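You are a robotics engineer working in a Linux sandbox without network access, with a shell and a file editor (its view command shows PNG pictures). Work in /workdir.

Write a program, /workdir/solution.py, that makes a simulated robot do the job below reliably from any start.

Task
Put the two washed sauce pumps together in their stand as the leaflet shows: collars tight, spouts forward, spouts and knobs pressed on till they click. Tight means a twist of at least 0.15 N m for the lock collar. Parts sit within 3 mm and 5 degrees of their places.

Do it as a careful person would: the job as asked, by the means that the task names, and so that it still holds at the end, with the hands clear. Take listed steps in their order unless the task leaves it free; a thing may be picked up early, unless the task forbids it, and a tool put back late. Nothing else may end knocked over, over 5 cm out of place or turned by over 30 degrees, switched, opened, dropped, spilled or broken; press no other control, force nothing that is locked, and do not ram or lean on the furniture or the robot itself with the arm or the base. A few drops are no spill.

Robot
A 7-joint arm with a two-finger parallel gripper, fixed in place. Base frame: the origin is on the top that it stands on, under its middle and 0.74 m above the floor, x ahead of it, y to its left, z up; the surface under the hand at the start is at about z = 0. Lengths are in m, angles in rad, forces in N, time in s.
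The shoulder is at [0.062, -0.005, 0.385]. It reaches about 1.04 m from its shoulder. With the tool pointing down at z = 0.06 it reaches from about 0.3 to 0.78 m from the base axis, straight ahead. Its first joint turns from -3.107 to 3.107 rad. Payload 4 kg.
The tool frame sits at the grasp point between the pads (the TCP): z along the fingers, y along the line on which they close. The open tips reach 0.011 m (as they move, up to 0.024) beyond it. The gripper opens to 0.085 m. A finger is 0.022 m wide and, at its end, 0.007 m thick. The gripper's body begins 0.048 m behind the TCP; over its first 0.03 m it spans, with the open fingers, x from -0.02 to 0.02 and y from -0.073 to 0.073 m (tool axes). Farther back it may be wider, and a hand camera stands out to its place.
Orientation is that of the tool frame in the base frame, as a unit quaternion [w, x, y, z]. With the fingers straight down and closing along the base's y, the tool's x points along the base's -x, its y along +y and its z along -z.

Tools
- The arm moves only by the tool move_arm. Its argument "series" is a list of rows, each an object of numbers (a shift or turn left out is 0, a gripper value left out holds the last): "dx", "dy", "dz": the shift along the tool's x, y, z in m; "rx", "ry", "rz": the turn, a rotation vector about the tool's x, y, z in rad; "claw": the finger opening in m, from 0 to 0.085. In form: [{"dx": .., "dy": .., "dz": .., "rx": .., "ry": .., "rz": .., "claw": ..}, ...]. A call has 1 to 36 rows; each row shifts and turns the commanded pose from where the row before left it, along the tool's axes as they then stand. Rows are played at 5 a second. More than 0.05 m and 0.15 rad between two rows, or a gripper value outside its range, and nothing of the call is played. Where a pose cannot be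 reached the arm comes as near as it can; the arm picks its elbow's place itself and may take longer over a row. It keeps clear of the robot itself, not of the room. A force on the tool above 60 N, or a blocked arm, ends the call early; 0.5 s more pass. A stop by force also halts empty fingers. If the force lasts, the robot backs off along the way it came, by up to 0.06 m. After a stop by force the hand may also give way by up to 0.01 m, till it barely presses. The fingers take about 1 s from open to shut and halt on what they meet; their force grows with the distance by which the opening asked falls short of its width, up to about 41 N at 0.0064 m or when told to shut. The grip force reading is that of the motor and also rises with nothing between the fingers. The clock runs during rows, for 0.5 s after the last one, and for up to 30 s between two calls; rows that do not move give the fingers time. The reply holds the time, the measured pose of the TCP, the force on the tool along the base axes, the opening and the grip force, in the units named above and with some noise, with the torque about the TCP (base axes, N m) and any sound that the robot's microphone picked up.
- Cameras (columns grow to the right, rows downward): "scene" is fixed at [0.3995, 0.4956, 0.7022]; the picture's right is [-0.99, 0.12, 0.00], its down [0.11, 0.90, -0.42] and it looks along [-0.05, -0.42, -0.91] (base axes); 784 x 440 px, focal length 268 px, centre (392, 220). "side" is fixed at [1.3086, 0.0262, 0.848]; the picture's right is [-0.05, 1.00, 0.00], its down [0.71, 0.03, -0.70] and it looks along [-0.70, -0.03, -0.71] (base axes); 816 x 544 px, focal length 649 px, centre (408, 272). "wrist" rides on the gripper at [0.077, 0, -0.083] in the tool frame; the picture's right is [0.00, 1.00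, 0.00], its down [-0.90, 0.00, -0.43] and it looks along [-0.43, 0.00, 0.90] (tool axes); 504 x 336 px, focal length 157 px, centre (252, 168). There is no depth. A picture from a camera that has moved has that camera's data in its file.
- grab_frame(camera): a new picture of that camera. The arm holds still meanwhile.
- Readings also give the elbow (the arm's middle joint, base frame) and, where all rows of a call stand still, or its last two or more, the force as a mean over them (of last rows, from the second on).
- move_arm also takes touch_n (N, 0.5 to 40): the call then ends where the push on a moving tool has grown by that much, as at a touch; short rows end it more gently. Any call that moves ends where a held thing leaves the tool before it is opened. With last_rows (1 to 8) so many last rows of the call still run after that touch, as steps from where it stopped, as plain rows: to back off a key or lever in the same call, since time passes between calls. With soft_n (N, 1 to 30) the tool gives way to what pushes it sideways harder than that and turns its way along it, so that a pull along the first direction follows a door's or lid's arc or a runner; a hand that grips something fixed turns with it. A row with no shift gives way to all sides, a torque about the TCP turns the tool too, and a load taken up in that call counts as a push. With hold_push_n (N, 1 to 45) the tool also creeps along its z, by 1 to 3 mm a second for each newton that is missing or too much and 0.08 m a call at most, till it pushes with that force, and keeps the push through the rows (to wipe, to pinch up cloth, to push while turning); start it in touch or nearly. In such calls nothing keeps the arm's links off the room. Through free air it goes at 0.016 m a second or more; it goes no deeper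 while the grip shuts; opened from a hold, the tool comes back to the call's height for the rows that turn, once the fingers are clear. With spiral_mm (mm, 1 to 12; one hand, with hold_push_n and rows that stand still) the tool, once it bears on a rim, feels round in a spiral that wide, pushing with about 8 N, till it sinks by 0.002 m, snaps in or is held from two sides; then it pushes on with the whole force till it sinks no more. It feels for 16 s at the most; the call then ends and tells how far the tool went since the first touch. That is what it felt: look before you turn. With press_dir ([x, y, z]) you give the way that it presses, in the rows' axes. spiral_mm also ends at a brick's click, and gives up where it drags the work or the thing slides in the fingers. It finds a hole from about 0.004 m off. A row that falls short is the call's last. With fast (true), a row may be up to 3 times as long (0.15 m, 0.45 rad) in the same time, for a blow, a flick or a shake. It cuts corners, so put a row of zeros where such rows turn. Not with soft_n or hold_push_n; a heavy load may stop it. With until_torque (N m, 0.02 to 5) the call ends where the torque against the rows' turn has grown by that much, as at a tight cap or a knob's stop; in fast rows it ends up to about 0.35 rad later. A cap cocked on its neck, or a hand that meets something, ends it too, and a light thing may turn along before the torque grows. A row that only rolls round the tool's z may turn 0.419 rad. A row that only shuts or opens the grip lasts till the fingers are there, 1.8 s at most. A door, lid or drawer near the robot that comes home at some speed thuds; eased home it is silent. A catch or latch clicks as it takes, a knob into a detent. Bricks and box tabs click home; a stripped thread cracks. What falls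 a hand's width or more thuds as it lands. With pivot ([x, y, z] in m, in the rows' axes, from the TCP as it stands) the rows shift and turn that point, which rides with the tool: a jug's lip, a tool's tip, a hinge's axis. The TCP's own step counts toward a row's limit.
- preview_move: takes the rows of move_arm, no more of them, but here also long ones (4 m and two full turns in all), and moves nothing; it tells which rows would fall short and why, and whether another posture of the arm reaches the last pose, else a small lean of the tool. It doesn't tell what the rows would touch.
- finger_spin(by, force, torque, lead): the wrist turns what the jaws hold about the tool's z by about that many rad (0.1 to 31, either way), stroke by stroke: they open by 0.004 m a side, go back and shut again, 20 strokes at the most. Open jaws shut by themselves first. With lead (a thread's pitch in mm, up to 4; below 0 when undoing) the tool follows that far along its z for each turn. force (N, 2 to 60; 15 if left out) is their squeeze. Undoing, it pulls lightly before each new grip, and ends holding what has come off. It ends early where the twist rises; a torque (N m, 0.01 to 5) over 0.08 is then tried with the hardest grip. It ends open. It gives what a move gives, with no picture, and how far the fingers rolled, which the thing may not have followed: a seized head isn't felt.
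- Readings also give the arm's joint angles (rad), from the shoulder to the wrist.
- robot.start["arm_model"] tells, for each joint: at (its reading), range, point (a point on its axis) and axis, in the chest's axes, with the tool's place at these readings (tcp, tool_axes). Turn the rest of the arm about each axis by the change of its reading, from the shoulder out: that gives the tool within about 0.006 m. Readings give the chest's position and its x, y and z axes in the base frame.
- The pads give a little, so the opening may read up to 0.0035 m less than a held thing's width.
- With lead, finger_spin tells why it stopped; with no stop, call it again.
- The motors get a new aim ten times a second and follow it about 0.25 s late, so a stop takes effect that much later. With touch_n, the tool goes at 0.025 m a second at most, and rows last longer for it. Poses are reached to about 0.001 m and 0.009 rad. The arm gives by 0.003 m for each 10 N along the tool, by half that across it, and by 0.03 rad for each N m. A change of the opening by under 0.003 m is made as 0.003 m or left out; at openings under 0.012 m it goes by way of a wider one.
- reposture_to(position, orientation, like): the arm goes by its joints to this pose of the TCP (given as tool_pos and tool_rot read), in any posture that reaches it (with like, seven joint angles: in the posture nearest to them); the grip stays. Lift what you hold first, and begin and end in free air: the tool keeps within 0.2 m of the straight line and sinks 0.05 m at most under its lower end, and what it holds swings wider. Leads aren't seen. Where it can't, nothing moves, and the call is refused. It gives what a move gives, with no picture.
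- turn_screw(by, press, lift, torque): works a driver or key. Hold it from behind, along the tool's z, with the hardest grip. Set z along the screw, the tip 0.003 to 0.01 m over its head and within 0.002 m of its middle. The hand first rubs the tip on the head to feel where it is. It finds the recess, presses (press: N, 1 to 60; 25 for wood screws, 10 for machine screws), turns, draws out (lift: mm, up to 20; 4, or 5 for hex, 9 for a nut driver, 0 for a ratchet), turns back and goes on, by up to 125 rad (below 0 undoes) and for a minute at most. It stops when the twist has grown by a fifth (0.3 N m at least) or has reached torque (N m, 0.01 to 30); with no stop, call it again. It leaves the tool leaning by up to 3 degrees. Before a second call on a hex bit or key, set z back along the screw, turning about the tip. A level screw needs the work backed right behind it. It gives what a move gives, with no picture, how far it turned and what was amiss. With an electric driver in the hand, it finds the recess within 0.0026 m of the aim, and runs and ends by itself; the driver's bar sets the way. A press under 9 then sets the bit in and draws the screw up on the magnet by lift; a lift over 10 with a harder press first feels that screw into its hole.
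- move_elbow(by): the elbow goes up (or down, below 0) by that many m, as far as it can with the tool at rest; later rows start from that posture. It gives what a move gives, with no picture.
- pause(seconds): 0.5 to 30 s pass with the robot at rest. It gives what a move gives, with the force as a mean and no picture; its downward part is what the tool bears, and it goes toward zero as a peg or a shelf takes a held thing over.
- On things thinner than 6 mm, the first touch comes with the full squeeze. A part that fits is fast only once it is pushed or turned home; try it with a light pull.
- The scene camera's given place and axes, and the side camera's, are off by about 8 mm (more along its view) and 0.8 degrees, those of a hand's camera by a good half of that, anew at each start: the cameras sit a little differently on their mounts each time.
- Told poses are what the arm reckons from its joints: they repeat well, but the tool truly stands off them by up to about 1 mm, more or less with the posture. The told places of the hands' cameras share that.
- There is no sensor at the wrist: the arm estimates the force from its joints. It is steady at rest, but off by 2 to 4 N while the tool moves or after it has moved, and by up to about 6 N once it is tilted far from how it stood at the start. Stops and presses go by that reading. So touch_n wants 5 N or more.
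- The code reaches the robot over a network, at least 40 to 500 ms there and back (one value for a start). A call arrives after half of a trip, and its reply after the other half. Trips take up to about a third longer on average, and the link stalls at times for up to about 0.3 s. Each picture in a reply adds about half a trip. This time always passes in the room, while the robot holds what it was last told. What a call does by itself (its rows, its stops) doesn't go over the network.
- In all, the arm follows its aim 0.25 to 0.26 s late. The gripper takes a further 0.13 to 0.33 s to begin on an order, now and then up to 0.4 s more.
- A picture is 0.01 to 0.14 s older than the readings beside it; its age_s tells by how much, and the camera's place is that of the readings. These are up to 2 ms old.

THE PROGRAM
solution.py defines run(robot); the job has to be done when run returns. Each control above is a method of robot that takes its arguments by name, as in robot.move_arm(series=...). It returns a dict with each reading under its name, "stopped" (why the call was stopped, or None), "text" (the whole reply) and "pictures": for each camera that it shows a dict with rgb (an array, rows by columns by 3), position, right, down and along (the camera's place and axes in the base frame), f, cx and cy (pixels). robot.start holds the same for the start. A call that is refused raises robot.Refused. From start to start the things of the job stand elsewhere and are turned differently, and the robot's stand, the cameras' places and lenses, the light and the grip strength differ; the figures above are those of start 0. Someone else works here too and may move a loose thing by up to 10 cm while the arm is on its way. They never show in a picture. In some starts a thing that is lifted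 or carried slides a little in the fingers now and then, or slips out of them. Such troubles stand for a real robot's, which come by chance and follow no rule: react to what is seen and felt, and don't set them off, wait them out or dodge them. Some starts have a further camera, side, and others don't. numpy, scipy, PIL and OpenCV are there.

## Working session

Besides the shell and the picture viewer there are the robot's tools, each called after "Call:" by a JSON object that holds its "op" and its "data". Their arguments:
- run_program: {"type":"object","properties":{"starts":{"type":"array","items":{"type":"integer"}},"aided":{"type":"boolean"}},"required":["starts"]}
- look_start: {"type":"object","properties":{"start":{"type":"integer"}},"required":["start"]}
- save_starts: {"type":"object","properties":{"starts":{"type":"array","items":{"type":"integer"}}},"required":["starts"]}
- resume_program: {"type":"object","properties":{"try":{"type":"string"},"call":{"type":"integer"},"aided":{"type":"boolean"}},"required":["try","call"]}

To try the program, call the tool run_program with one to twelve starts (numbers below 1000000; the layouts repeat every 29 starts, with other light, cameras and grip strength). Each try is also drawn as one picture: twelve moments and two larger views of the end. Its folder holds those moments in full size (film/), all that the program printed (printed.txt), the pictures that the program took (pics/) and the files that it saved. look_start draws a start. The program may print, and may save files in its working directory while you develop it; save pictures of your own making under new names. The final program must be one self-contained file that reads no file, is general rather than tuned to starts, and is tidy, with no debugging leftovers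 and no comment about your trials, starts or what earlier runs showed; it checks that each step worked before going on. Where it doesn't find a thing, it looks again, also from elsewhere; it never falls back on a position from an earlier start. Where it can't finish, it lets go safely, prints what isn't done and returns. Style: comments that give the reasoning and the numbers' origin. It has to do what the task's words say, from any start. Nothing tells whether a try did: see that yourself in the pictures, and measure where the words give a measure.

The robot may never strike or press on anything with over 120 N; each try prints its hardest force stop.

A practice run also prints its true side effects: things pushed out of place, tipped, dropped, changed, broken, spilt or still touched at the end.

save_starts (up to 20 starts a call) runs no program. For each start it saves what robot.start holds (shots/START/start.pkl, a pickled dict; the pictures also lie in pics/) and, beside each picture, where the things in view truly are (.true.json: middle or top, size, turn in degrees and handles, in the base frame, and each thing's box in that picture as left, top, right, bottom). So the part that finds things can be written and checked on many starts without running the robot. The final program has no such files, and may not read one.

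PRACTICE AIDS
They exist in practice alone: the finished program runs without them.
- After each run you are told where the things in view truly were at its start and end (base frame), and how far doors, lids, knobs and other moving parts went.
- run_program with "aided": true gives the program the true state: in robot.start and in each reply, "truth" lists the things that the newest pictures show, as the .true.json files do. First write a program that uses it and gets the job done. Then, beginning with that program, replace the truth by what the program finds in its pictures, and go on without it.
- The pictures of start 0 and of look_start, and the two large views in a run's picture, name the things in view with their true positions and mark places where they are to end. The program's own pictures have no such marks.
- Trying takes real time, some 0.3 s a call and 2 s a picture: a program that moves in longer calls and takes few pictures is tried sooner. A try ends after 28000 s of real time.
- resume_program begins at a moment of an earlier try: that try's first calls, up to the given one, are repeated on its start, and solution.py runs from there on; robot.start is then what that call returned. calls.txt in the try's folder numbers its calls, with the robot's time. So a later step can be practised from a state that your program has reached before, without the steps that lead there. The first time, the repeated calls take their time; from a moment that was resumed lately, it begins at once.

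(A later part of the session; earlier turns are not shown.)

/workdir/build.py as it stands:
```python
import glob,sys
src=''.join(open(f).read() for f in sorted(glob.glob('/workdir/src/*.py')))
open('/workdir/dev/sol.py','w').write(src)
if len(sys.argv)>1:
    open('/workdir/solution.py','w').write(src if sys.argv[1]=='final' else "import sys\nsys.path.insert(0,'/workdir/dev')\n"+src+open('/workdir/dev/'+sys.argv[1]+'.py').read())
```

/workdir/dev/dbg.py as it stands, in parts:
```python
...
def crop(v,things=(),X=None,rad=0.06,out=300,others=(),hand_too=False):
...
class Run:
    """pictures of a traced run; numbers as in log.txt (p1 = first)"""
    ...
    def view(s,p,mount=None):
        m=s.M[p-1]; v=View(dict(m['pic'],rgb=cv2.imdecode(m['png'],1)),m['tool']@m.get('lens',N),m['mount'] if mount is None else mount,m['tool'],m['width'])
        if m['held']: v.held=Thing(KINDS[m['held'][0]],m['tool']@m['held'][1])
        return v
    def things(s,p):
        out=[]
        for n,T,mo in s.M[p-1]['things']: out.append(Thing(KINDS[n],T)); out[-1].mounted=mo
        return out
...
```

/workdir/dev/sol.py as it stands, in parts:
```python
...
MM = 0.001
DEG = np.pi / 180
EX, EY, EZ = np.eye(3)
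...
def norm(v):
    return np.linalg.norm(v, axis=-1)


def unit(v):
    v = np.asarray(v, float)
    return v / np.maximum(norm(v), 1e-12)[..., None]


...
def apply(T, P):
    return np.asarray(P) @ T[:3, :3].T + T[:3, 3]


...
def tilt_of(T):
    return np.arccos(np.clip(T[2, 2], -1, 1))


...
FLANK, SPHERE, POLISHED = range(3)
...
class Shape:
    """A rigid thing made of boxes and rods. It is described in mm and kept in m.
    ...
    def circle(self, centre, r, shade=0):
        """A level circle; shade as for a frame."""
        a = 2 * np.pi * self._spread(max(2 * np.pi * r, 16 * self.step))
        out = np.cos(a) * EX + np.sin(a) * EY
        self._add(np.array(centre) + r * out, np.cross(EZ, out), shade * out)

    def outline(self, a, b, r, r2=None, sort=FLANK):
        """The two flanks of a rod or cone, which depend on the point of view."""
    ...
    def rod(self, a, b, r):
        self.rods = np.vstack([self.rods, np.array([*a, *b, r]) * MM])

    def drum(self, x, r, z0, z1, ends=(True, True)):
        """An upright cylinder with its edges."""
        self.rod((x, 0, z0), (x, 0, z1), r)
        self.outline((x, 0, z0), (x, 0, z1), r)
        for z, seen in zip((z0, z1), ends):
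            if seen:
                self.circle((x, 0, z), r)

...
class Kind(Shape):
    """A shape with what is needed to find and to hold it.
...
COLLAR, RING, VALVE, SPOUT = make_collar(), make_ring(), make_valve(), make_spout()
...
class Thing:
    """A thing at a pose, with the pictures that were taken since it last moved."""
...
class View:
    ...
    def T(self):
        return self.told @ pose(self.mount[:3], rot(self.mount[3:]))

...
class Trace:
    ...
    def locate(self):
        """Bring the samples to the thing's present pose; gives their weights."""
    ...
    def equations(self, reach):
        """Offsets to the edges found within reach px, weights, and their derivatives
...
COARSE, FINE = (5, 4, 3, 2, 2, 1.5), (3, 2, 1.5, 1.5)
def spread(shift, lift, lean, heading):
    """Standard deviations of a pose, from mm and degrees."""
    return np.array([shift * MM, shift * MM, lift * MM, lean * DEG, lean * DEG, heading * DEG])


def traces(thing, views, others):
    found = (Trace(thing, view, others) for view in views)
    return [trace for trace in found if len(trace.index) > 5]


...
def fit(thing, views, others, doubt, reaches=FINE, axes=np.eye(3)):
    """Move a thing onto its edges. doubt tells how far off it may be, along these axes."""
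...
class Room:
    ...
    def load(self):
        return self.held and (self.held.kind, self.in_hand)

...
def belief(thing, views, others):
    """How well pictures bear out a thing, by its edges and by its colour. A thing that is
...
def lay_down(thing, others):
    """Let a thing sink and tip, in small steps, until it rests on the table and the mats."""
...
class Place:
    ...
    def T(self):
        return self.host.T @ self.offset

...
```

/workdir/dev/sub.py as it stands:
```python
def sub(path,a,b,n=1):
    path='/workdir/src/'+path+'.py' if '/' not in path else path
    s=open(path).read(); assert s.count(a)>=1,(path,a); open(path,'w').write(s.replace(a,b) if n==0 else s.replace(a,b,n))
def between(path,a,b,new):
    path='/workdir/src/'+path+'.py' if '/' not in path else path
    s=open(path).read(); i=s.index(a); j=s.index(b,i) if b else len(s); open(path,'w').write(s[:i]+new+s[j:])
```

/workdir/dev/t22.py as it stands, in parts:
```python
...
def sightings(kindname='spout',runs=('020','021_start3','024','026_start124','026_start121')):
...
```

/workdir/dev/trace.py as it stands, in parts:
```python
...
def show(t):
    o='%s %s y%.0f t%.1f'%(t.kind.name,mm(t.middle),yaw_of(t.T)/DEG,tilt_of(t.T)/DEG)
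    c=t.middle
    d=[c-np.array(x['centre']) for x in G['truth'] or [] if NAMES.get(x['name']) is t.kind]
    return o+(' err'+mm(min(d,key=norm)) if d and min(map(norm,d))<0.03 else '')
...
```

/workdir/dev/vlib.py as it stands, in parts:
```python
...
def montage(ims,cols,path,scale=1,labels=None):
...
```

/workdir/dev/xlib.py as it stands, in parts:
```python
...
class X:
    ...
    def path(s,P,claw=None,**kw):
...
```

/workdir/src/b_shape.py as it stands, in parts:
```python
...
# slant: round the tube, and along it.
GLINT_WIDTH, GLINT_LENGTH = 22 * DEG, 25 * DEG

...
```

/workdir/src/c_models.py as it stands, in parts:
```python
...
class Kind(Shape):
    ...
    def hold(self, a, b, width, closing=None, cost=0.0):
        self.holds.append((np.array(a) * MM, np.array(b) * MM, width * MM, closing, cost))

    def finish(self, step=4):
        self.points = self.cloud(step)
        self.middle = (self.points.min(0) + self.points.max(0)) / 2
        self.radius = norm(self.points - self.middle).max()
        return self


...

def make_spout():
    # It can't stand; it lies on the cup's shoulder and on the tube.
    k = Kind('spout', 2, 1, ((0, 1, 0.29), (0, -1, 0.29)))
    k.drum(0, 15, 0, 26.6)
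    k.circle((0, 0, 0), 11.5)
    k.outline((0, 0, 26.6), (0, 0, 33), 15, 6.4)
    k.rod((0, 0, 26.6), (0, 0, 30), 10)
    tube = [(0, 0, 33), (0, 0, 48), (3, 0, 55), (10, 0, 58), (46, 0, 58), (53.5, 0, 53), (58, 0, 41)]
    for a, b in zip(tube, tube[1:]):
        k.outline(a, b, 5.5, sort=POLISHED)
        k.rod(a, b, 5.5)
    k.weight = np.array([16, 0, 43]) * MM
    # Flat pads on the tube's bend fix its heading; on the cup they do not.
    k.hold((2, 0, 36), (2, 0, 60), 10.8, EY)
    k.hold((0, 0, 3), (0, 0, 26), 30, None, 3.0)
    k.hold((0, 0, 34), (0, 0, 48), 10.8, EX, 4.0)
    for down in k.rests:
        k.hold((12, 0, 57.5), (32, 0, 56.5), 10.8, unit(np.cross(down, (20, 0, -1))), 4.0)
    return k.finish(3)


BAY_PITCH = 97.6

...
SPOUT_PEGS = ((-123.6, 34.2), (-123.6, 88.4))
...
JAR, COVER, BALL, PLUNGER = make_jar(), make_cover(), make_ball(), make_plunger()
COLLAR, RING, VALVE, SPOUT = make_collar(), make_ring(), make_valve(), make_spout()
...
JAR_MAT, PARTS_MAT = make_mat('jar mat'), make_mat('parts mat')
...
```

View /tmp/a.png

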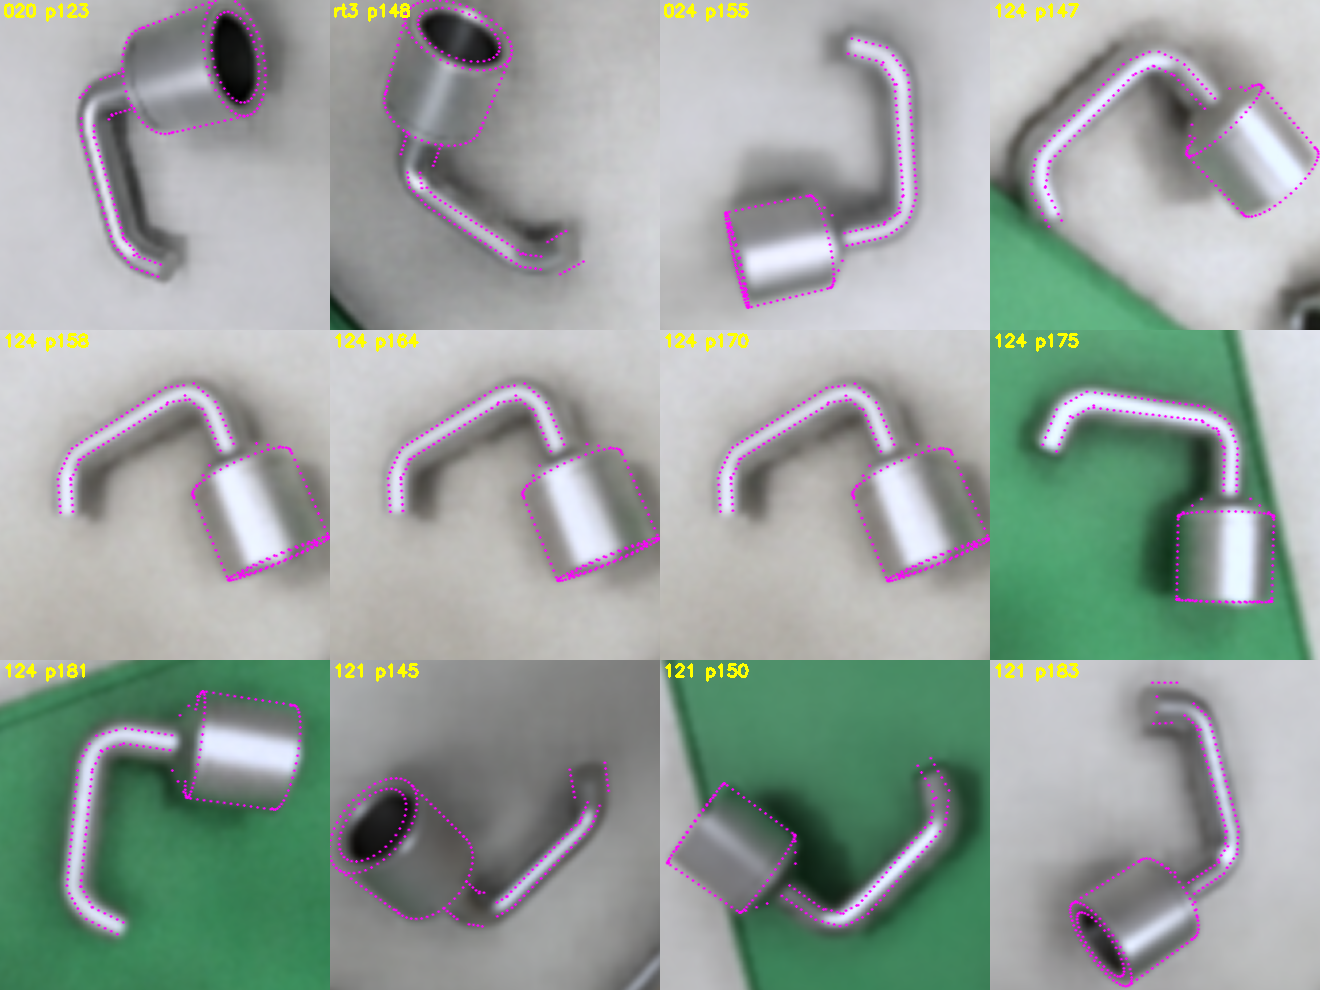

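```bash
cd /workdir/dev && cat > t23.py <<'E'
from t22 import *
import sol
S=sightings()
def mk(p):
    k=Kind('spout',2,1,((0,1,0.29),(0,-1,0.29)))
    k.drum(0,15,0,p[0]); k.circle((0,0,0),p[1]); k.outline((0,0,p[0]),(0,0,33),15,6.4); k.rod((0,0,p[0]),(0,0,30),10)
    tube=[(0,0,33),(0,0,47),(p[2],0,55),(10,0,p[3]),(45,0,p[4]),(p[5],0,54),(p[6],0,41)]
    ns=[7,4,4,18,5,7]
    for a,b,n in zip(tube,tube[1:],ns):
        k.step=norm(np.array(a)-b)/n; k.outline(a,b,5.5,sort=POLISHED); k.rod(a,b,5.5)
    k.step=2
    k.weight=SPOUT.weight; k.points=SPOUT.points; k.middle=SPOUT.middle; k.radius=SPOUT.radius
    return k
p=np.array([26.6,11.5,3,58,58,52.5,58,22.0]); runs=sorted({s[0][:3] for s in S}); L={r:np.zeros(2) for r in runs}
cur=[np.zeros(2)]; e0=Shape.edges; TT=[None]
def edges(self,eye,z): return e0(self,eye,TT[0][:3,:3].T@unit(np.r_[cur[0],1]) if self.name=='spout' else z)
Shape.edges=edges
def setp(p,th): sol.GLINT_WIDTH=p[7]*DEG; th.kind=mk(p)
TH=[]
for name,V,sp,others,tr in S:
    t=Thing(SPOUT,sp.T); up_=tilt_of(sp.T)<1
    TH.append((name,V,t,others,tr,up_))
for it in range(7):
    n=len(p)+2*len(runs); Nn=np.diag([1/4.]*len(p)+[1/0.3**2]*(2*len(runs))); r=np.zeros(n); bs=[]
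    for name,V,t,others,tr,up_ in TH:
        ri=runs.index(name[:3]); cur[0]=L[name[:3]]; setp(p,t); TT[0]=t.T
        if not up_: lay_down(t,others)
        d=spread(6,0.1,0.1,10) if not up_ else spread(3,1,1,10)
        TT[0]=t.T; fit(t,V,others,d,COARSE if it<2 else FINE); TT[0]=t.T
        A=np.diag(d**-2.); B=np.zeros((6,n)); b=np.zeros(6)
        for trc in traces(t,V,others):
            off,w,J,_=trc.equations(2); px=trc.pixels.copy(); nr=trc.normals.copy(); K=np.zeros((len(off),n))
            for j in range(len(p)):
                q=p.copy(); q[j]+=0.02; setp(q,t); trc.locate(); K[:,j]=np.sum((trc.pixels-px)*nr,1)/0.02
            setp(p,t)
            for j in range(2):
                cur[0]=L[name[:3]]+0.002*np.eye(2)[j]; trc.locate(); K[:,len(p)+2*ri+j]=np.sum((trc.pixels-px)*nr,1)/0.002
            cur[0]=L[name[:3]]; w=w*(np.abs(K).max(1)<8)
            A+=J.T@(J*w[:,None]); B+=J.T@(K*w[:,None]); b+=J.T@(w*off); Nn+=K.T@(K*w[:,None]); r+=K.T@(w*off)
        Nn-=B.T@np.linalg.solve(A,B); r-=B.T@np.linalg.solve(A,b)
        bs.append(belief(t,V,others))
        if it in(0,6): print(name,'up' if up_ else '','%.2f'%bs[-1],np.round((t.middle-tr)*1000,1) if tr is not None else '')
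    st=np.linalg.solve(Nn,r); p=p+st[:len(p)]
    for i,k in enumerate(runs): L[k]=L[k]+st[len(p)+2*i:len(p)+2*i+2]
    print(np.round(p,1),{k:np.round(v,2).tolist() for k,v in L.items()},'%.3f'%np.mean(bs))
E
python3 t23.py
```

```text
020 p117 up 0.56 
020 p123  0.61 [-1.  -0.2 -0.1]
020 p128 up 0.31 [-0.9  5.2  0.9]
rt3 p142 up 0.55 [ 0.5  0.2 -2.1]
rt3 p148  0.53 
rt3 p153 up 0.43 
024 p105 up 0.49 [-0.3 -0.5 -1.6]
024 p145 up 0.51 [-0.7 -0.2 -0.8]
024 p155  0.55 
124 p147  0.50 [ 0.9 -2.6 -0.1]
124 p152 up 0.62 [-0.3 -0.6  1.2]
124 p158  0.53 
124 p164  0.53 
124 p170  0.54 
124 p175  0.53 
124 p181  0.55 
121 p145  0.48 [ 2.   1.2 -0.1]
121 p150  0.51 [ 0.8  2.3 -0.1]
121 p155 up 0.25 [-0.8 -4.   0. ]
121 p161 up 0.28 
121 p183  0.56 
[26.9 11.8  3.7 56.7 57.5 51.9 58.  20.2] {'020': [0.01, 0.02], '024': [0.07, 0.07], '121': [0.0, 0.03], '124': [0.13, -0.12], 'rt3': [0.01, 0.2]} 0.496
[26.9 12.2  4.3 56.1 56.9 51.5 57.9 19.3] {'020': [-0.0, 0.0], '024': [0.12, 0.13], '121': [0.01, 0.08], '124': [0.28, -0.16], 'rt3': [0.03, 0.26]} 0.515
[26.9 12.4  4.7 55.9 56.6 51.2 57.9 19. ] {'020': [-0.01, -0.0], '024': [0.16, 0.15], '121': [0.01, 0.15], '124': [0.36, -0.17], 'rt3': [0.04, 0.3]} 0.517
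[26.9 12.5  4.8 55.7 56.4 51.  57.9 18.9] {'020': [0.0, 0.0], '024': [0.18, 0.17], '121': [0.02, 0.21], '124': [0.41, -0.17], 'rt3': [0.06, 0.33]} 0.519
[26.9 12.6  5.  55.7 56.3 50.9 58.  18.8] {'020': [0.02, 0.01], '024': [0.2, 0.2], '121': [0.05, 0.24], '124': [0.43, -0.17], 'rt3': [0.07, 0.34]} 0.519
[26.9 12.6  5.1 55.6 56.2 50.9 58.  18.7] {'020': [0.04, 0.01], '024': [0.21, 0.2], '121': [0.06, 0.26], '124': [0.45, -0.18], 'rt3': [0.11, 0.35]} 0.518
020 p117 up 0.54 
020 p123  0.63 [-0.6  0.6 -0.1]
020 p128 up 0.38 [0.1 5.4 0.1]
rt3 p142 up 0.52 [ 0.6  0.1 -1.1]
rt3 p148  0.54 
rt3 p153 up 0.62 
024 p105 up 0.47 [-0.2 -0.7 -0.1]
024 p145 up 0.49 [-0.6 -0.6 -0.1]
024 p155  0.58 
124 p147  0.56 [ 0.1 -0.2 -0.1]
124 p152 up 0.62 [-0.5  0.1  0.9]
124 p158  0.54 
124 p164  0.54 
124 p170  0.55 
124 p175  0.54 
124 p181  0.56 
121 p145  0.54 [ 0.3  0.6 -0.1]
121 p150  0.55 [-0.1  0.6 -0.1]
121 p155 up 0.27 [-1.3 -5.2 -4. ]
121 p161 up 0.28 
121 p183  0.58 
[26.9 12.7  5.1 55.6 56.2 50.8 58.  18.7] {'020': [0.05, 0.01], '024': [0.22, 0.2], '121': [0.06, 0.28], '124': [0.46, -0.18], 'rt3': [0.14, 0.36]} 0.518
```

```bash
cd /workdir && cat > /tmp/e.py <<'E'
import sys; sys.path.insert(0,'/workdir/dev')
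from sub import *
between('c_models','def make_spout','BAY_PITCH','''def make_spout():
    # It can't stand; it lies on the cup's shoulder and on the tube.
    k = Kind('spout', 2, 1, ((0, 1, 0.326), (0, -1, 0.326)))
    k.drum(0, 15, 0, 26.9)
    k.circle((0, 0, 0), 12.4)
    k.outline((0, 0, 26.9), (0, 0, 33), 15, 6.4)
    k.rod((0, 0, 26.9), (0, 0, 30), 10)
    tube = [(0, 0, 33), (0, 0, 47), (3, 0, 53.3), (9.5, 0, 56), (45, 0, 56), (51.5, 0, 53.3), (58, 0, 41)]
    for a, b in zip(tube, tube[1:]):
        k.outline(a, b, 5.5, sort=POLISHED)
        k.rod(a, b, 5.5)
    k.weight = np.array([16, 0, 43]) * MM
    # Flat pads on the tube's bend fix its heading; on the cup they do not.
    k.hold((2, 0, 36), (2, 0, 59), 10.8, EY)
    k.hold((0, 0, 3), (0, 0, 26), 30, None, 3.0)
    k.hold((0, 0, 34), (0, 0, 47), 10.8, EX, 4.0)
    for down in k.rests:
        k.hold((12, 0, 56), (32, 0, 56), 10.8, unit(np.cross(down, EX)), 4.0)
    return k.finish(3)


''')
sub('b_shape','22 * DEG, 25 * DEG','19 * DEG, 25 * DEG')
E
python3 /tmp/e.py; python3 build.py; cd dev; cat > /tmp/q.py <<'E'
import sys; sys.path.insert(0,'/workdir/dev')
from t22 import *
ims=[];lab=[]
for name,V,sp,others,tr in sightings():
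    if sp.T[2,3]>0.1:
        t=Thing(SPOUT,sp.T); fit(t,V,others,spread(1,1,1,10),COARSE); print(name,belief(t,V,others),show(t),tr)
        for v in V: ims.append(crop(v,[t],t.middle,0.06,330,others)); lab.append(name)
for run,ps in (('026_start124',(155,156)),('024',(147,148,149))):
    R=Run(run)
    for p in ps:
        T=R.things(ps[-1]+1); t=[t for t in T if t.kind is SPOUT and t.mounted]
        if t: ims.append(crop(R.view(p),t,t[0].middle,0.06,330,T)); lab.append(run[-3:]+' %d'%p)
montage(ims[:12],4,'/tmp/a.png',labels=lab[:12])
E
python3 /tmp/q.py; grep -n "spout" ../runs/026_start121/log.txt | head -30
```

```text
020 p128 0.3335437153075155 spout [562.2  55.5 151.2] yaw 2.2 tilt 1.1 [0.564 0.05  0.152]
rt3 p153 0.389805600508186 spout [562.6  53.3 154.2] yaw -5.0 tilt 2.3 None
121 p155 0.246136900834193 spout [666.7 -46.8 150.8] yaw 1.6 tilt 0.4 [ 0.668 -0.043  0.152]
121 p161 0.2804841726112122 spout [638.7 -71.2 156.1] yaw -104.7 tilt 6.3 None
209: 858 1522 p143 == mount spout real 1523
210: 866 1532 p145  seen spout [648.5 112.0 16.6] y-52 t104.7 err[-8.6 4.4 7.9] b0.43
212: 875 1556 p146  took spout [648.5 111.9 17.1] y-50 t105.2 err[-8.6 4.3 8.1] moved [-0.0 -0.1 0.5] w29.9
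214: 878 1561 p147  inhand spout [385.0 200.2 54.6] y-13 t105.5 err[-1.9 2.0 8.5] d [-0.5 -0.0 0.1] [-2.3 -0.4  0.6] s0.55
216: 881 1564 p148  inhand spout [386.0 201.1 55.8] y-11 t107.9 err[-1.9 2.0 7.8] d [-0.8 -0.1 0.3] [-3.9  1.7  1.1] s0.57
219: 896 1583 p150  seen spout [383.2 201.2 19.7] y-18 t106.7 err[-1.5 3.8 4.3] b0.47
221: 906 1606 p151  took spout [382.7 200.4 19.8] y-19 t106.2 err[-2.1 3.1 4.4] moved [-0.5 -0.8 0.1] w29.7
223: 909 1613 p152  inhand spout [666.0 -48.2 205.3] y-4 t1.0 err[-0.1 1.3 -0.8] d [1.7 -0.1 -0.1] [ 3.6 -1.   2.1] s0.62
225: 912 1616 p153  inhand spout [665.8 -48.1 208.7] y-2 t1.0 err[-0.3 0.5 -1.3] d [0.3 -0.1 -0.2] [ 2.  -0.2  1.2] s0.60
228: 977 1698 p155 !! inspect the spout is no longer where it was
229: 977 1698 p155 RECOVER the spout is no longer where it was
230: 993 1723 p159  hunted ['spout [342.4 396.5 14.8] y106 t106.8', 'spout [638.9 -70.7 156.6] y-105 t6.3']
231:1001 1735 p161 !! inspect the spout is no longer where it was
232:1001 1735 p161 RECOVER the spout is no longer where it was
233:1081 1843 p181 !! hunt no spout was found
234:1089 1858 p183  seen spout [341.9 397.3 13.3] y105 t108.2 b0.45
237:1099 1882 p184  took spout [342.0 397.5 12.4] y104 t107.9 moved [0.1 0.2 -0.9] w29.7
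239:1102 1889 p185  inhand spout [668.4 -54.0 213.5] y-14 t2.6 d [-0.6 -0.1 -0.0] [ 0.6  1.8 -0.4] s0.46
241:1105 1892 p186  inhand spout [666.5 -55.1 213.0] y-15 t0.9 d [-0.0 -0.0 0.1] [ 0.1  0.5 -0. ] s0.47
246:1191 2017 p206  hunted ['spout [342.2 396.8 22.3] y104 t105.5', 'spout [493.7 194.8 19.1] y-91 t109.2 err[1.7 -0.1 3.7]']
247:1199 2032 p208  seen spout [494.1 195.1 18.5] y-95 t106.1 err[0.8 0.5 3.1] b0.43
249:1209 2055 p209  took spout [494.0 195.5 18.6] y-96 t106.6 err[0.9 0.8 3.2] moved [-0.1 0.4 0.1] w29.7
251:1212 2061 p210  inhand spout [322.7 70.2 86.9] y-30 t0.9 err[-2.0 0.7 -0.2] d [0.5 0.0 -0.0] [-0.1  1.  -0.1] s0.59
254:1268 2129 p211  inhand spout [322.6 71.2 85.8] y-32 t1.2 err[-0.1 3.4 -14.6] d [2.2 -0.2 0.9] [ 1.2 -1.3  1.2] s0.14
256:1271 2133 p212  inhand spout [322.7 70.7 76.4] y-30 t5.7 err[-1.2 3.2 -25.9] d [7.1 -0.0 7.5] [ 0.1 -5.8  0.1] s0.25
259:1328 2202 p213  inhand spout [322.2 71.0 86.5] y-34 t1.6 err[-0.7 5.4 -24.5] d [0.2 -0.5 0.4] [2.4 1.6 2.9] s0.26
261:1331 2206 p214  inhand spout [322.2 71.4 86.8] y-32 t4.2 err[-1.5 6.4 -25.2] d [1.2 -0.3 0.4] [1.3 4.2 1.4] s0.24
264:1346 2227 p216 !! inspect the spout is no longer where it was
265:1346 2227 p216 RECOVER the spout is no longer where it was
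266:1442 2362 p240 !! hunt no spout was found
```

View /tmp/a.png

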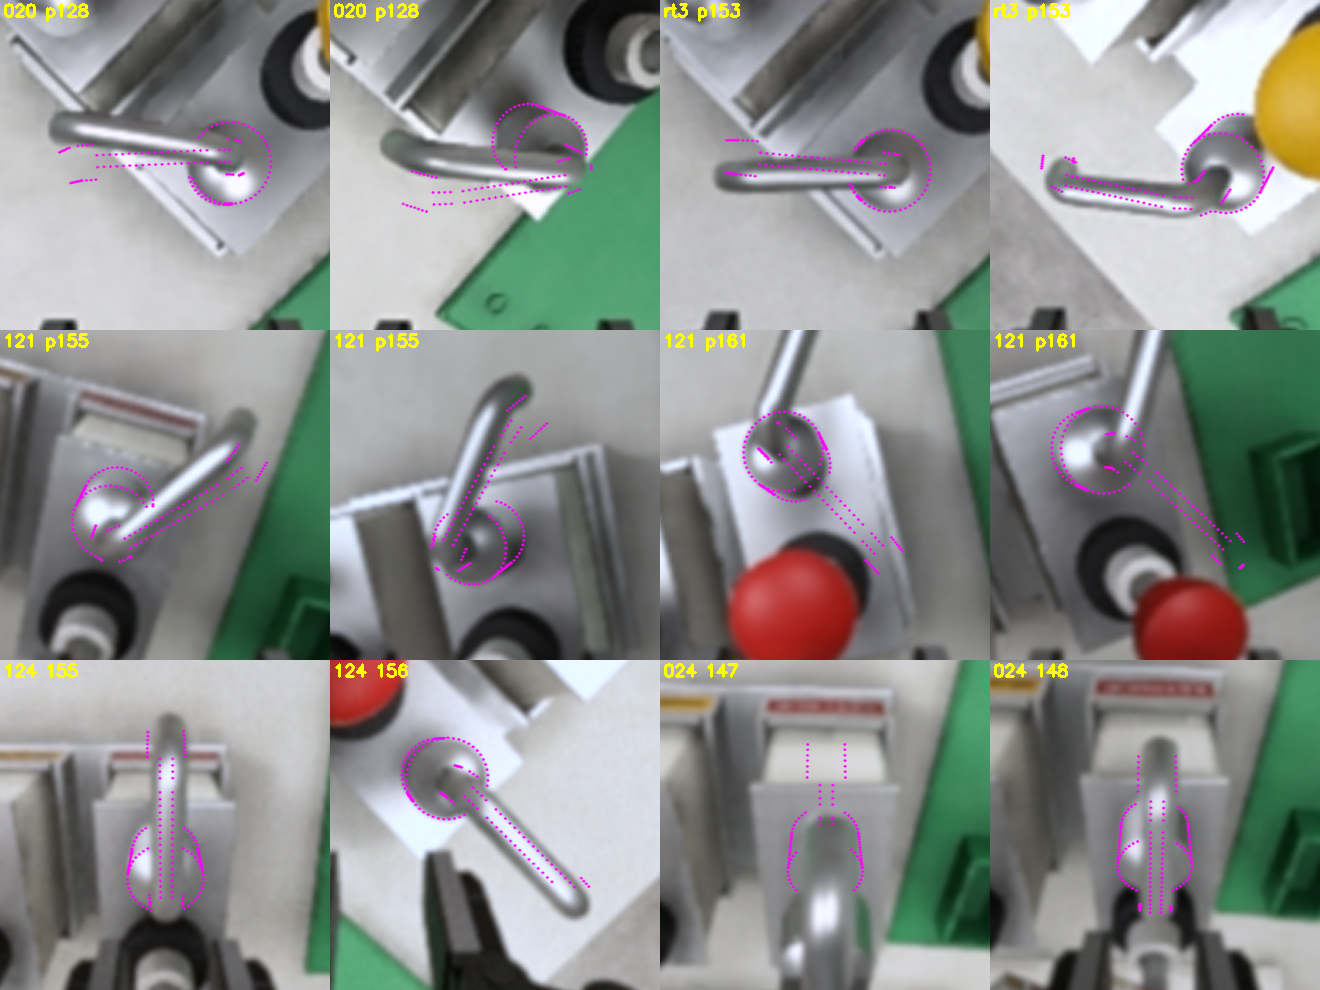

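```bash
cd /workdir/dev; sed -n 220,227p ../runs/026_start121/log.txt; sed -n 248,263p ../runs/026_start121/log.txt; awk '$1>=1212 && $1<=1268' ../runs/026_start121/moves.txt | cut -c1-130 | awk 'NR<14 || /touch/'; cat > /tmp/q.py <<'E'
import sys; sys.path.insert(0,'/workdir/dev')
from dbg import *
ims=[];lab=[]
for run,ps in (('026_start121',(152,153,210,211)),('026_start124',(149,150)),('020',(125,126)),('021_start3',(150,151))):
    R=Run(run)
    for p in ps:
        v=R.view(p); T=R.things(p)
        if not v.held: continue
        h=Thing(SPOUT,v.tool@R.M[p]['held'][1]) if R.M[p]['held'] else v.held
        v.held=h
        peg=Kind('peg',2); 
        for x,y in SPOUT_PEGS: peg.circle((x,y,21),10.6)
        peg.middle=np.zeros(3); peg.radius=0.2
        m=[t for t in T if t.kind is PARTS_MAT][0]
        ims.append(crop(v,[h,Thing(peg,m.T)]+[t for t in T if t.kind in (COVER,VALVE)],apply(h.T,(0.01,0,0.01)),0.06,440,T)); lab.append(run[-3:]+' %d'%p)
montage(ims[:9],3,'/tmp/a.png',labels=lab[:9])
E
python3 /tmp/q.py
```

```text
 898 1593 p150  plan 18.3 w30 lean 47/60 open 52/42 -> cover rest t0
 906 1606 p151  took spout [382.7 200.4 19.8] y-19 t106.2 err[-2.1 3.1 4.4] moved [-0.5 -0.8 0.1] w29.7
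 906 1606 p151  way 58 foot [51, 54, 49, 90, 183, 219, 230, 235, 177]
 909 1613 p152  inhand spout [666.0 -48.2 205.3] y-4 t1.0 err[-0.1 1.3 -0.8] d [1.7 -0.1 -0.1] [ 3.6 -1.   2.1] s0.62
 909 1613 p152  aim mouth [0.4 0.5 21.0] seat [0.4 0.5 -0.0]
 912 1616 p153  inhand spout [665.8 -48.1 208.7] y-2 t1.0 err[-0.3 0.5 -1.3] d [0.3 -0.1 -0.2] [ 2.  -0.2  1.2] s0.60
 912 1616 p153  aim mouth [0.3 0.7 21.0] seat [0.3 0.7 -0.0]
 967 1685 p153  short 0.0 off [-0.1 2.1]
1201 2042 p208  plan 13.5 w30 lean 61/45 open 52/42 -> parts mat rest t0
1209 2055 p209  took spout [494.0 195.5 18.6] y-96 t106.6 err[0.9 0.8 3.2] moved [-0.1 0.4 0.1] w29.7
1209 2055 p209  way 29 foot [48, 53, 51, 48, 45, 45, 47, 51, 56]
1212 2061 p210  inhand spout [322.7 70.2 86.9] y-30 t0.9 err[-2.0 0.7 -0.2] d [0.5 0.0 -0.0] [-0.1  1.  -0.1] s0.59
1212 2061 p210  aim mouth [-0.7 -2.0 13.5] seat [-0.7 -2.0 0.5]
1264 2125 p210  short 16.6 off [1.5 2.3]
1268 2129 p211  inhand spout [322.6 71.2 85.8] y-32 t1.2 err[-0.1 3.4 -14.6] d [2.2 -0.2 0.9] [ 1.2 -1.3  1.2] s0.14
1268 2129 p211  aim mouth [0.0 0.2 13.0] seat [0.0 0.2 -0.0]
1271 2133 p212  inhand spout [322.7 70.7 76.4] y-30 t5.7 err[-1.2 3.2 -25.9] d [7.1 -0.0 7.5] [ 0.1 -5.8  0.1] s0.25
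1271 2133 p212  aim mouth [-0.2 0.6 12.9] seat [-0.2 0.6 -0.1]
1324 2197 p212  short 4.7 off [0.2 1.6]
1328 2202 p213  inhand spout [322.2 71.0 86.5] y-34 t1.6 err[-0.7 5.4 -24.5] d [0.2 -0.5 0.4] [2.4 1.6 2.9] s0.26
1328 2202 p213  aim mouth [-0.9 -1.6 13.5] seat [-0.9 -1.6 0.5]
1331 2206 p214  inhand spout [322.2 71.4 86.8] y-32 t4.2 err[-1.5 6.4 -25.2] d [1.2 -0.3 0.4] [1.3 4.2 1.4] s0.24
1331 2206 p214  aim mouth [-2.0 -1.1 13.4] seat [-2.0 -1.1 0.4]
1336 2213 p214  short 2.0 off [0.4 -0.1]
1213 2063.5 move_arm 4  [304.8 93.1 60.9] F [-1.7, 2.2, 28.9] w29.7 e0.49   
1214 2065.0 move_arm 3  [305.4 92.8 51.5] F [0.3, 5.3, 29.9] w29.2 e0.48   
1215 2066.0 move_arm 1  [305.5 92.5 51.5] F [2.9, 5.7, 31.9] w28.8 e0.48   
1216 2067.1 move_arm 1  [305.4 92.0 51.5] F [4.1, 6.2, 35.4] w29.2 e0.48   
1217 2068.5 move_arm 6 {'touch_n': 7} [305.2 91.6 51.2] F [2.8, -1.2, 2.3] w28.8 e0.48  stopped in row 3: the force on the tool ch
1218 2069.6 move_arm 1  [305.0 92.0 53.5] F [2.8, -0.5, -0.1] w28.8 e0.48   
1219 2070.7 move_arm 1  [304.8 90.6 53.6] F [2.8, 0.2, -0.2] w28.8 e0.49   
1220 2071.8 move_arm 1  [303.6 90.7 53.9] F [2.9, -0.6, 0.1] w28.8 e0.49   
1221 2072.9 move_arm 1  [304.0 89.9 53.7] F [3.1, -0.2, 0.5] w28.8 e0.49   
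1222 2074.3 move_arm 6 {'touch_n': 7} [304.5 91.0 51.4] F [3.4, 0.1, 1.0] w28.8 e0.49  stopped in row 3: the force on the tool cha
1223 2075.4 move_arm 1  [303.7 90.4 53.9] F [2.5, -0.6, -0.4] w28.8 e0.49   
1224 2076.5 move_arm 1  [305.2 92.8 53.8] F [2.8, 0.2, -1.0] w28.8 e0.49   
1225 2077.6 move_arm 1  [304.8 92.6 53.6] F [2.7, 0.1, -0.9] w28.8 e0.49   
1227 2080.2 move_arm 6 {'touch_n': 7} [304.3 92.6 51.3] F [2.7, -0.6, -0.2] w28.8 e0.48  stopped in row 3: the force on the tool c
1232 2086.2 move_arm 6 {'touch_n': 7} [305.5 91.5 51.3] F [2.3, -0.5, 1.0] w28.8 e0.49  stopped in row 3: the force on the tool ch
1236 2091.1 move_arm 6 {'touch_n': 7} [303.7 91.8 51.3] F [1.7, 0.0, 0.8] w28.8 e0.49  stopped in row 3: the force on the tool cha
1241 2097.0 move_arm 6 {'touch_n': 7} [305.4 90.2 51.2] F [3.1, -0.6, 2.1] w28.8 e0.49  stopped in row 3: the force on the tool ch
1246 2102.9 move_arm 6 {'touch_n': 7} [303.7 93.1 51.2] F [3.1, -1.0, 0.8] w28.8 e0.49  stopped in row 3: the force on the tool ch
1251 2108.9 move_arm 6 {'touch_n': 7} [306.4 92.3 51.2] F [3.2, -1.7, 1.3] w28.8 e0.49  stopped in row 3: the force on the tool ch
1256 2114.8 move_arm 6 {'touch_n': 7} [303.9 91.4 51.2] F [2.7, -0.7, 1.1] w28.8 e0.49  stopped in row 3: the force on the tool ch
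1261 2120.8 move_arm 6 {'touch_n': 7} [304.5 89.7 51.4] F [3.3, 1.1, 1.4] w28.8 e0.49  stopped in row 3: the force on the tool cha
1264 2124.6 move_arm 6 {'touch_n': 7} [305.8 93.9 51.3] F [3.2, -1.2, 2.1] w28.8 e0.49  stopped in row 3: the force on the tool ch
```

View /tmp/a.png

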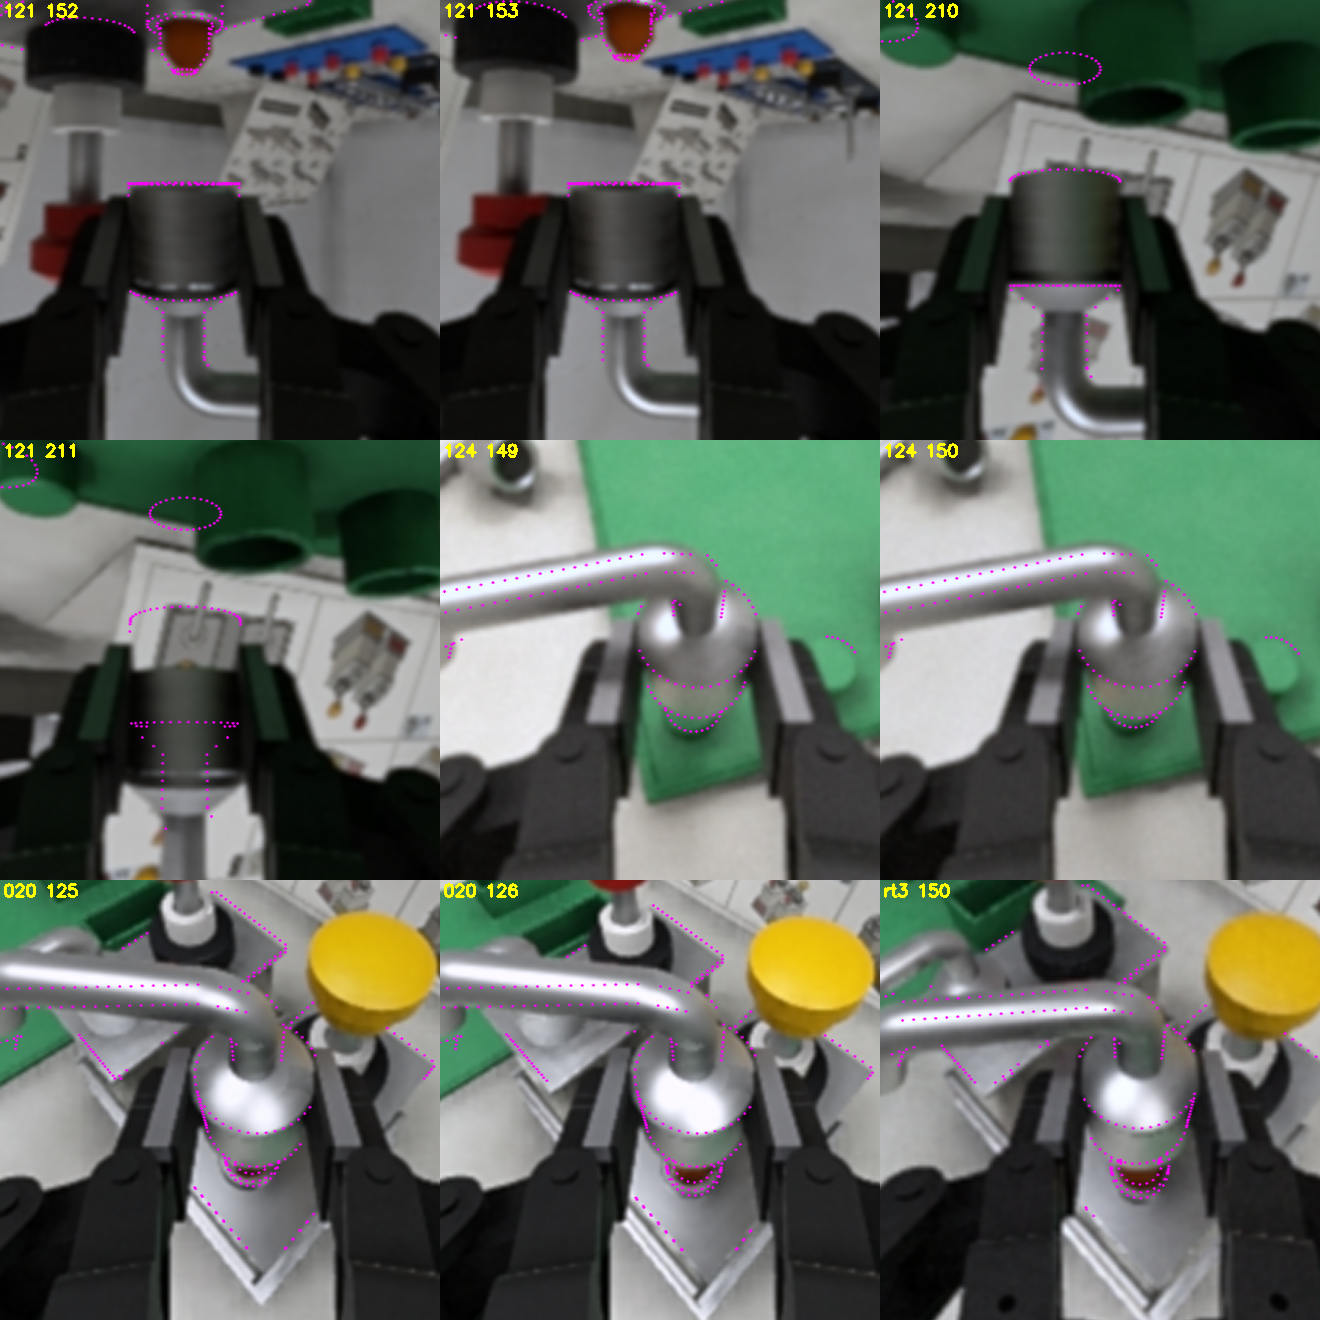

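```bash
cd /workdir/dev
cat > t24.py <<'E'
import pickle,glob,numpy as np,sys
for d in sorted(glob.glob('/workdir/runs/*/meta.pkl')):
    if len(sys.argv)>1 and not any(a in d for a in sys.argv[1:]): continue
    M=pickle.load(open(d,'rb')); seen={}; held={}
    print(d.split('/')[-2],len(M))
    for p,m in enumerate(M,1):
        for t in m['truth'] or []:
            c=np.array(t['centre']); L=seen.setdefault(t['name'],[])
            if c[2]<0.075 and not any(np.linalg.norm(c-q)<0.012 for q in L):
                tp=m['tool'][:3,3]
                if p>16 and np.linalg.norm(tp-c)>0.06: print('   p%d'%p,t['name'],c,'earlier',[np.round(q,2).tolist() for q in L][:4])
                L.append(c)
E
python3 t24.py 2>&1 | cut -c1-170 | head -90
```

```text
019_start7 75
   p29 sauce jar [ 0.581 -0.038  0.062] earlier [[0.85, -0.24, 0.06], [0.65, 0.1, 0.05]]
   p35 sauce jar [0.514 0.029 0.062] earlier [[0.85, -0.24, 0.06], [0.65, 0.1, 0.05], [0.58, -0.04, 0.06]]
   p53 valve ball [ 0.568 -0.052  0.041] earlier [[0.49, 0.31, 0.01], [0.16, 0.22, 0.01]]
020_start7 272
   p20 sauce jar [ 0.581 -0.038  0.062] earlier [[0.85, -0.24, 0.06], [0.65, 0.1, 0.05]]
   p26 sauce jar [0.513 0.031 0.062] earlier [[0.85, -0.24, 0.06], [0.65, 0.1, 0.05], [0.58, -0.04, 0.06]]
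   p44 valve ball [ 0.568 -0.052  0.041] earlier [[0.49, 0.31, 0.01], [0.16, 0.22, 0.01]]
   p50 valve ball [0.5   0.019 0.041] earlier [[0.49, 0.31, 0.01], [0.16, 0.22, 0.01], [0.57, -0.05, 0.04]]
021_start3 165
   p20 sauce jar [ 0.582 -0.038  0.062] earlier [[0.84, -0.13, 0.06], [0.71, -0.02, 0.06]]
   p26 sauce jar [0.513 0.031 0.062] earlier [[0.84, -0.13, 0.06], [0.71, -0.02, 0.06], [0.58, -0.04, 0.06]]
   p37 pump cover [ 0.738 -0.439  0.03 ] earlier [[0.73, -0.43, 0.03], [0.68, -0.22, 0.06]]
   p45 pump cover [ 0.802 -0.102  0.063] earlier [[0.73, -0.43, 0.03], [0.68, -0.22, 0.06], [0.74, -0.44, 0.03]]
   p55 valve ball [ 0.569 -0.052  0.041] earlier [[0.64, 0.1, 0.01], [0.41, -0.07, 0.01]]
   p61 valve ball [0.5   0.016 0.041] earlier [[0.64, 0.1, 0.01], [0.41, -0.07, 0.01], [0.57, -0.05, 0.04]]
   p76 lock collar [0.342 0.196 0.017] earlier [[0.42, 0.22, 0.02], [0.36, 0.17, 0.02]]
   p77 lock collar [0.323 0.218 0.017] earlier [[0.42, 0.22, 0.02], [0.36, 0.17, 0.02], [0.34, 0.2, 0.02]]
   p113 ketchup knob [0.383 0.258 0.021] earlier [[0.37, 0.27, 0.02]]
021_start4 238
   p30 sauce jar [ 0.547 -0.073  0.062] earlier [[0.73, -0.15, 0.06], [0.67, -0.01, 0.06]]
   p36 sauce jar [ 0.478 -0.005  0.062] earlier [[0.73, -0.15, 0.06], [0.67, -0.01, 0.06], [0.55, -0.07, 0.06]]
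   p54 outlet valve [0.627 0.093 0.011] earlier [[0.36, 0.34, 0.01], [0.56, 0.07, 0.01]]
   p62 valve ball [ 0.465 -0.015  0.041] earlier [[0.46, 0.16, 0.02], [0.62, 0.05, 0.01]]
   p117 ketchup knob [ 2.07  -0.501 -0.722] earlier [[0.3, 0.18, 0.02]]
   p118 ketchup knob [ 2.082 -0.43  -0.727] earlier [[0.3, 0.18, 0.02], [2.07, -0.5, -0.72]]
024_start4 300
   p30 sauce jar [ 0.546 -0.073  0.062] earlier [[0.73, -0.15, 0.06], [0.67, -0.01, 0.06]]
   p36 sauce jar [ 0.477 -0.005  0.062] earlier [[0.73, -0.15, 0.06], [0.67, -0.01, 0.06], [0.55, -0.07, 0.06]]
   p64 valve ball [ 0.466 -0.017  0.041] earlier [[0.46, 0.16, 0.02], [0.62, 0.05, 0.01]]
   p110 ketchup knob [ 0.745 -0.142  0.021] earlier [[0.3, 0.18, 0.02], [0.74, -0.14, 0.06]]
   p138 outlet valve [0.33  0.214 0.019] earlier [[0.36, 0.34, 0.01], [0.56, 0.07, 0.01], [0.33, 0.21, 0.05]]
026_start121 259
   p20 outlet valve [0.315 0.131 0.019] earlier [[0.16, 0.08, 0.01], [0.62, 0.06, 0.01], [0.63, 0.03, 0.01], [0.31, 0.13, 0.05]]
   p24 sauce jar [ 0.616 -0.073  0.062] earlier [[0.86, -0.19, 0.06], [0.72, 0.02, 0.05]]
   p30 sauce jar [ 0.55  -0.005  0.062] earlier [[0.86, -0.19, 0.06], [0.72, 0.02, 0.05], [0.62, -0.07, 0.06]]
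   p48 valve ball [ 0.603 -0.085  0.041] earlier [[0.54, 0.09, 0.01], [0.34, 0.02, 0.02]]
   p83 valve ball [ 0.538 -0.016  0.041] earlier [[0.54, 0.09, 0.01], [0.34, 0.02, 0.02], [0.6, -0.08, 0.04]]
   p138 outlet valve [0.386 0.201 0.019] earlier [[0.16, 0.08, 0.01], [0.62, 0.06, 0.01], [0.63, 0.03, 0.01], [0.31, 0.13, 0.05]]
   p149 sauce spout [0.384 0.201 0.021] earlier [[0.65, 0.11, 0.01], [0.39, 0.2, 0.05]]
   p187 sauce jar [0.515 0.054 0.062] earlier [[0.86, -0.19, 0.06], [0.72, 0.02, 0.05], [0.62, -0.07, 0.06], [0.55, -0.0, 0.06]]
   p187 sauce jar [0.593 0.112 0.062] earlier [[0.86, -0.19, 0.06], [0.72, 0.02, 0.05], [0.62, -0.07, 0.06], [0.55, -0.0, 0.06]]
   p187 valve ball [0.603 0.1   0.041] earlier [[0.54, 0.09, 0.01], [0.34, 0.02, 0.02], [0.6, -0.08, 0.04], [0.54, -0.02, 0.04]]
   p187 sauce spout [0.494 0.195 0.021] earlier [[0.65, 0.11, 0.01], [0.39, 0.2, 0.05], [0.38, 0.2, 0.02]]
   p189 valve ball [0.607 0.091 0.063] earlier [[0.54, 0.09, 0.01], [0.34, 0.02, 0.02], [0.6, -0.08, 0.04], [0.54, -0.02, 0.04]]
   p215 sauce spout [0.324 0.062 0.021] earlier [[0.65, 0.11, 0.01], [0.39, 0.2, 0.05], [0.38, 0.2, 0.02], [0.49, 0.2, 0.02]]
   p250 sauce jar [ 0.584 -0.094  0.059] earlier [[0.86, -0.19, 0.06], [0.72, 0.02, 0.05], [0.62, -0.07, 0.06], [0.55, -0.0, 0.06]]
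   p250 pump cover [ 0.684 -0.088  0.062] earlier [[0.8, -0.08, 0.06], [0.92, -0.32, 0.06]]
   p250 pump plunger [ 0.708 -0.13   0.043] earlier []
   p250 portion ring [ 0.73  -0.169  0.042] earlier [[0.59, 0.23, 0.01], [0.48, 0.33, 0.01]]
   p250 sauce jar [ 0.675 -0.057  0.059] earlier [[0.86, -0.19, 0.06], [0.72, 0.02, 0.05], [0.62, -0.07, 0.06], [0.55, -0.0, 0.06]]
   p250 pump cover [ 0.594 -0.125  0.051] earlier [[0.8, -0.08, 0.06], [0.92, -0.32, 0.06], [0.68, -0.09, 0.06]]
   p250 valve ball [ 0.671 -0.063  0.043] earlier [[0.54, 0.09, 0.01], [0.34, 0.02, 0.02], [0.6, -0.08, 0.04], [0.54, -0.02, 0.04]]
   p250 pump plunger [ 0.608 -0.167  0.038] earlier [[0.71, -0.13, 0.04]]
   p250 portion ring [ 0.617 -0.195  0.041] earlier [[0.59, 0.23, 0.01], [0.48, 0.33, 0.01], [0.73, -0.17, 0.04]]
   p250 lock collar [ 0.709 -0.132  0.043] earlier [[0.46, 0.18, 0.02], [0.37, 0.17, 0.02]]
   p250 ketchup knob [ 0.743 -0.194  0.042] earlier [[0.4, 0.23, 0.02]]
   p250 lock collar [ 0.611 -0.175  0.04 ] earlier [[0.46, 0.18, 0.02], [0.37, 0.17, 0.02], [0.71, -0.13, 0.04]]
   p250 mustard knob [ 0.629 -0.235  0.048] earlier [[0.46, 0.09, 0.02]]
026_start124 206
   p30 sauce jar [ 0.457 -0.086  0.062] earlier [[0.4, -0.39, 0.06], [0.49, -0.24, 0.06]]
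   p36 sauce jar [ 0.525 -0.019  0.062] earlier [[0.4, -0.39, 0.06], [0.49, -0.24, 0.06], [0.46, -0.09, 0.06]]
   p49 pump cover [ 0.394 -0.333  0.063] earlier [[0.08, -0.21, 0.02], [0.39, -0.19, 0.06]]
   p52 pump cover [ 0.436 -0.284  0.063] earlier [[0.08, -0.21, 0.02], [0.39, -0.19, 0.06], [0.39, -0.33, 0.06]]
   p66 valve ball [ 0.446 -0.073  0.041] earlier [[0.63, -0.11, 0.01], [0.91, 0.11, 0.01]]
   p72 valve ball [ 0.515 -0.007  0.041] earlier [[0.63, -0.11, 0.01], [0.91, 0.11, 0.01], [0.45, -0.07, 0.04]]
   p116 ketchup knob [0.711 0.143 0.021] earlier [[0.76, 0.13, 0.02]]
   p140 outlet valve [0.702 0.115 0.019] earlier [[0.64, 0.3, 0.02], [0.87, 0.13, 0.01], [0.7, 0.12, 0.05]]
   p151 sauce spout [0.668 0.285 0.039] earlier [[0.72, 0.28, 0.01]]
```

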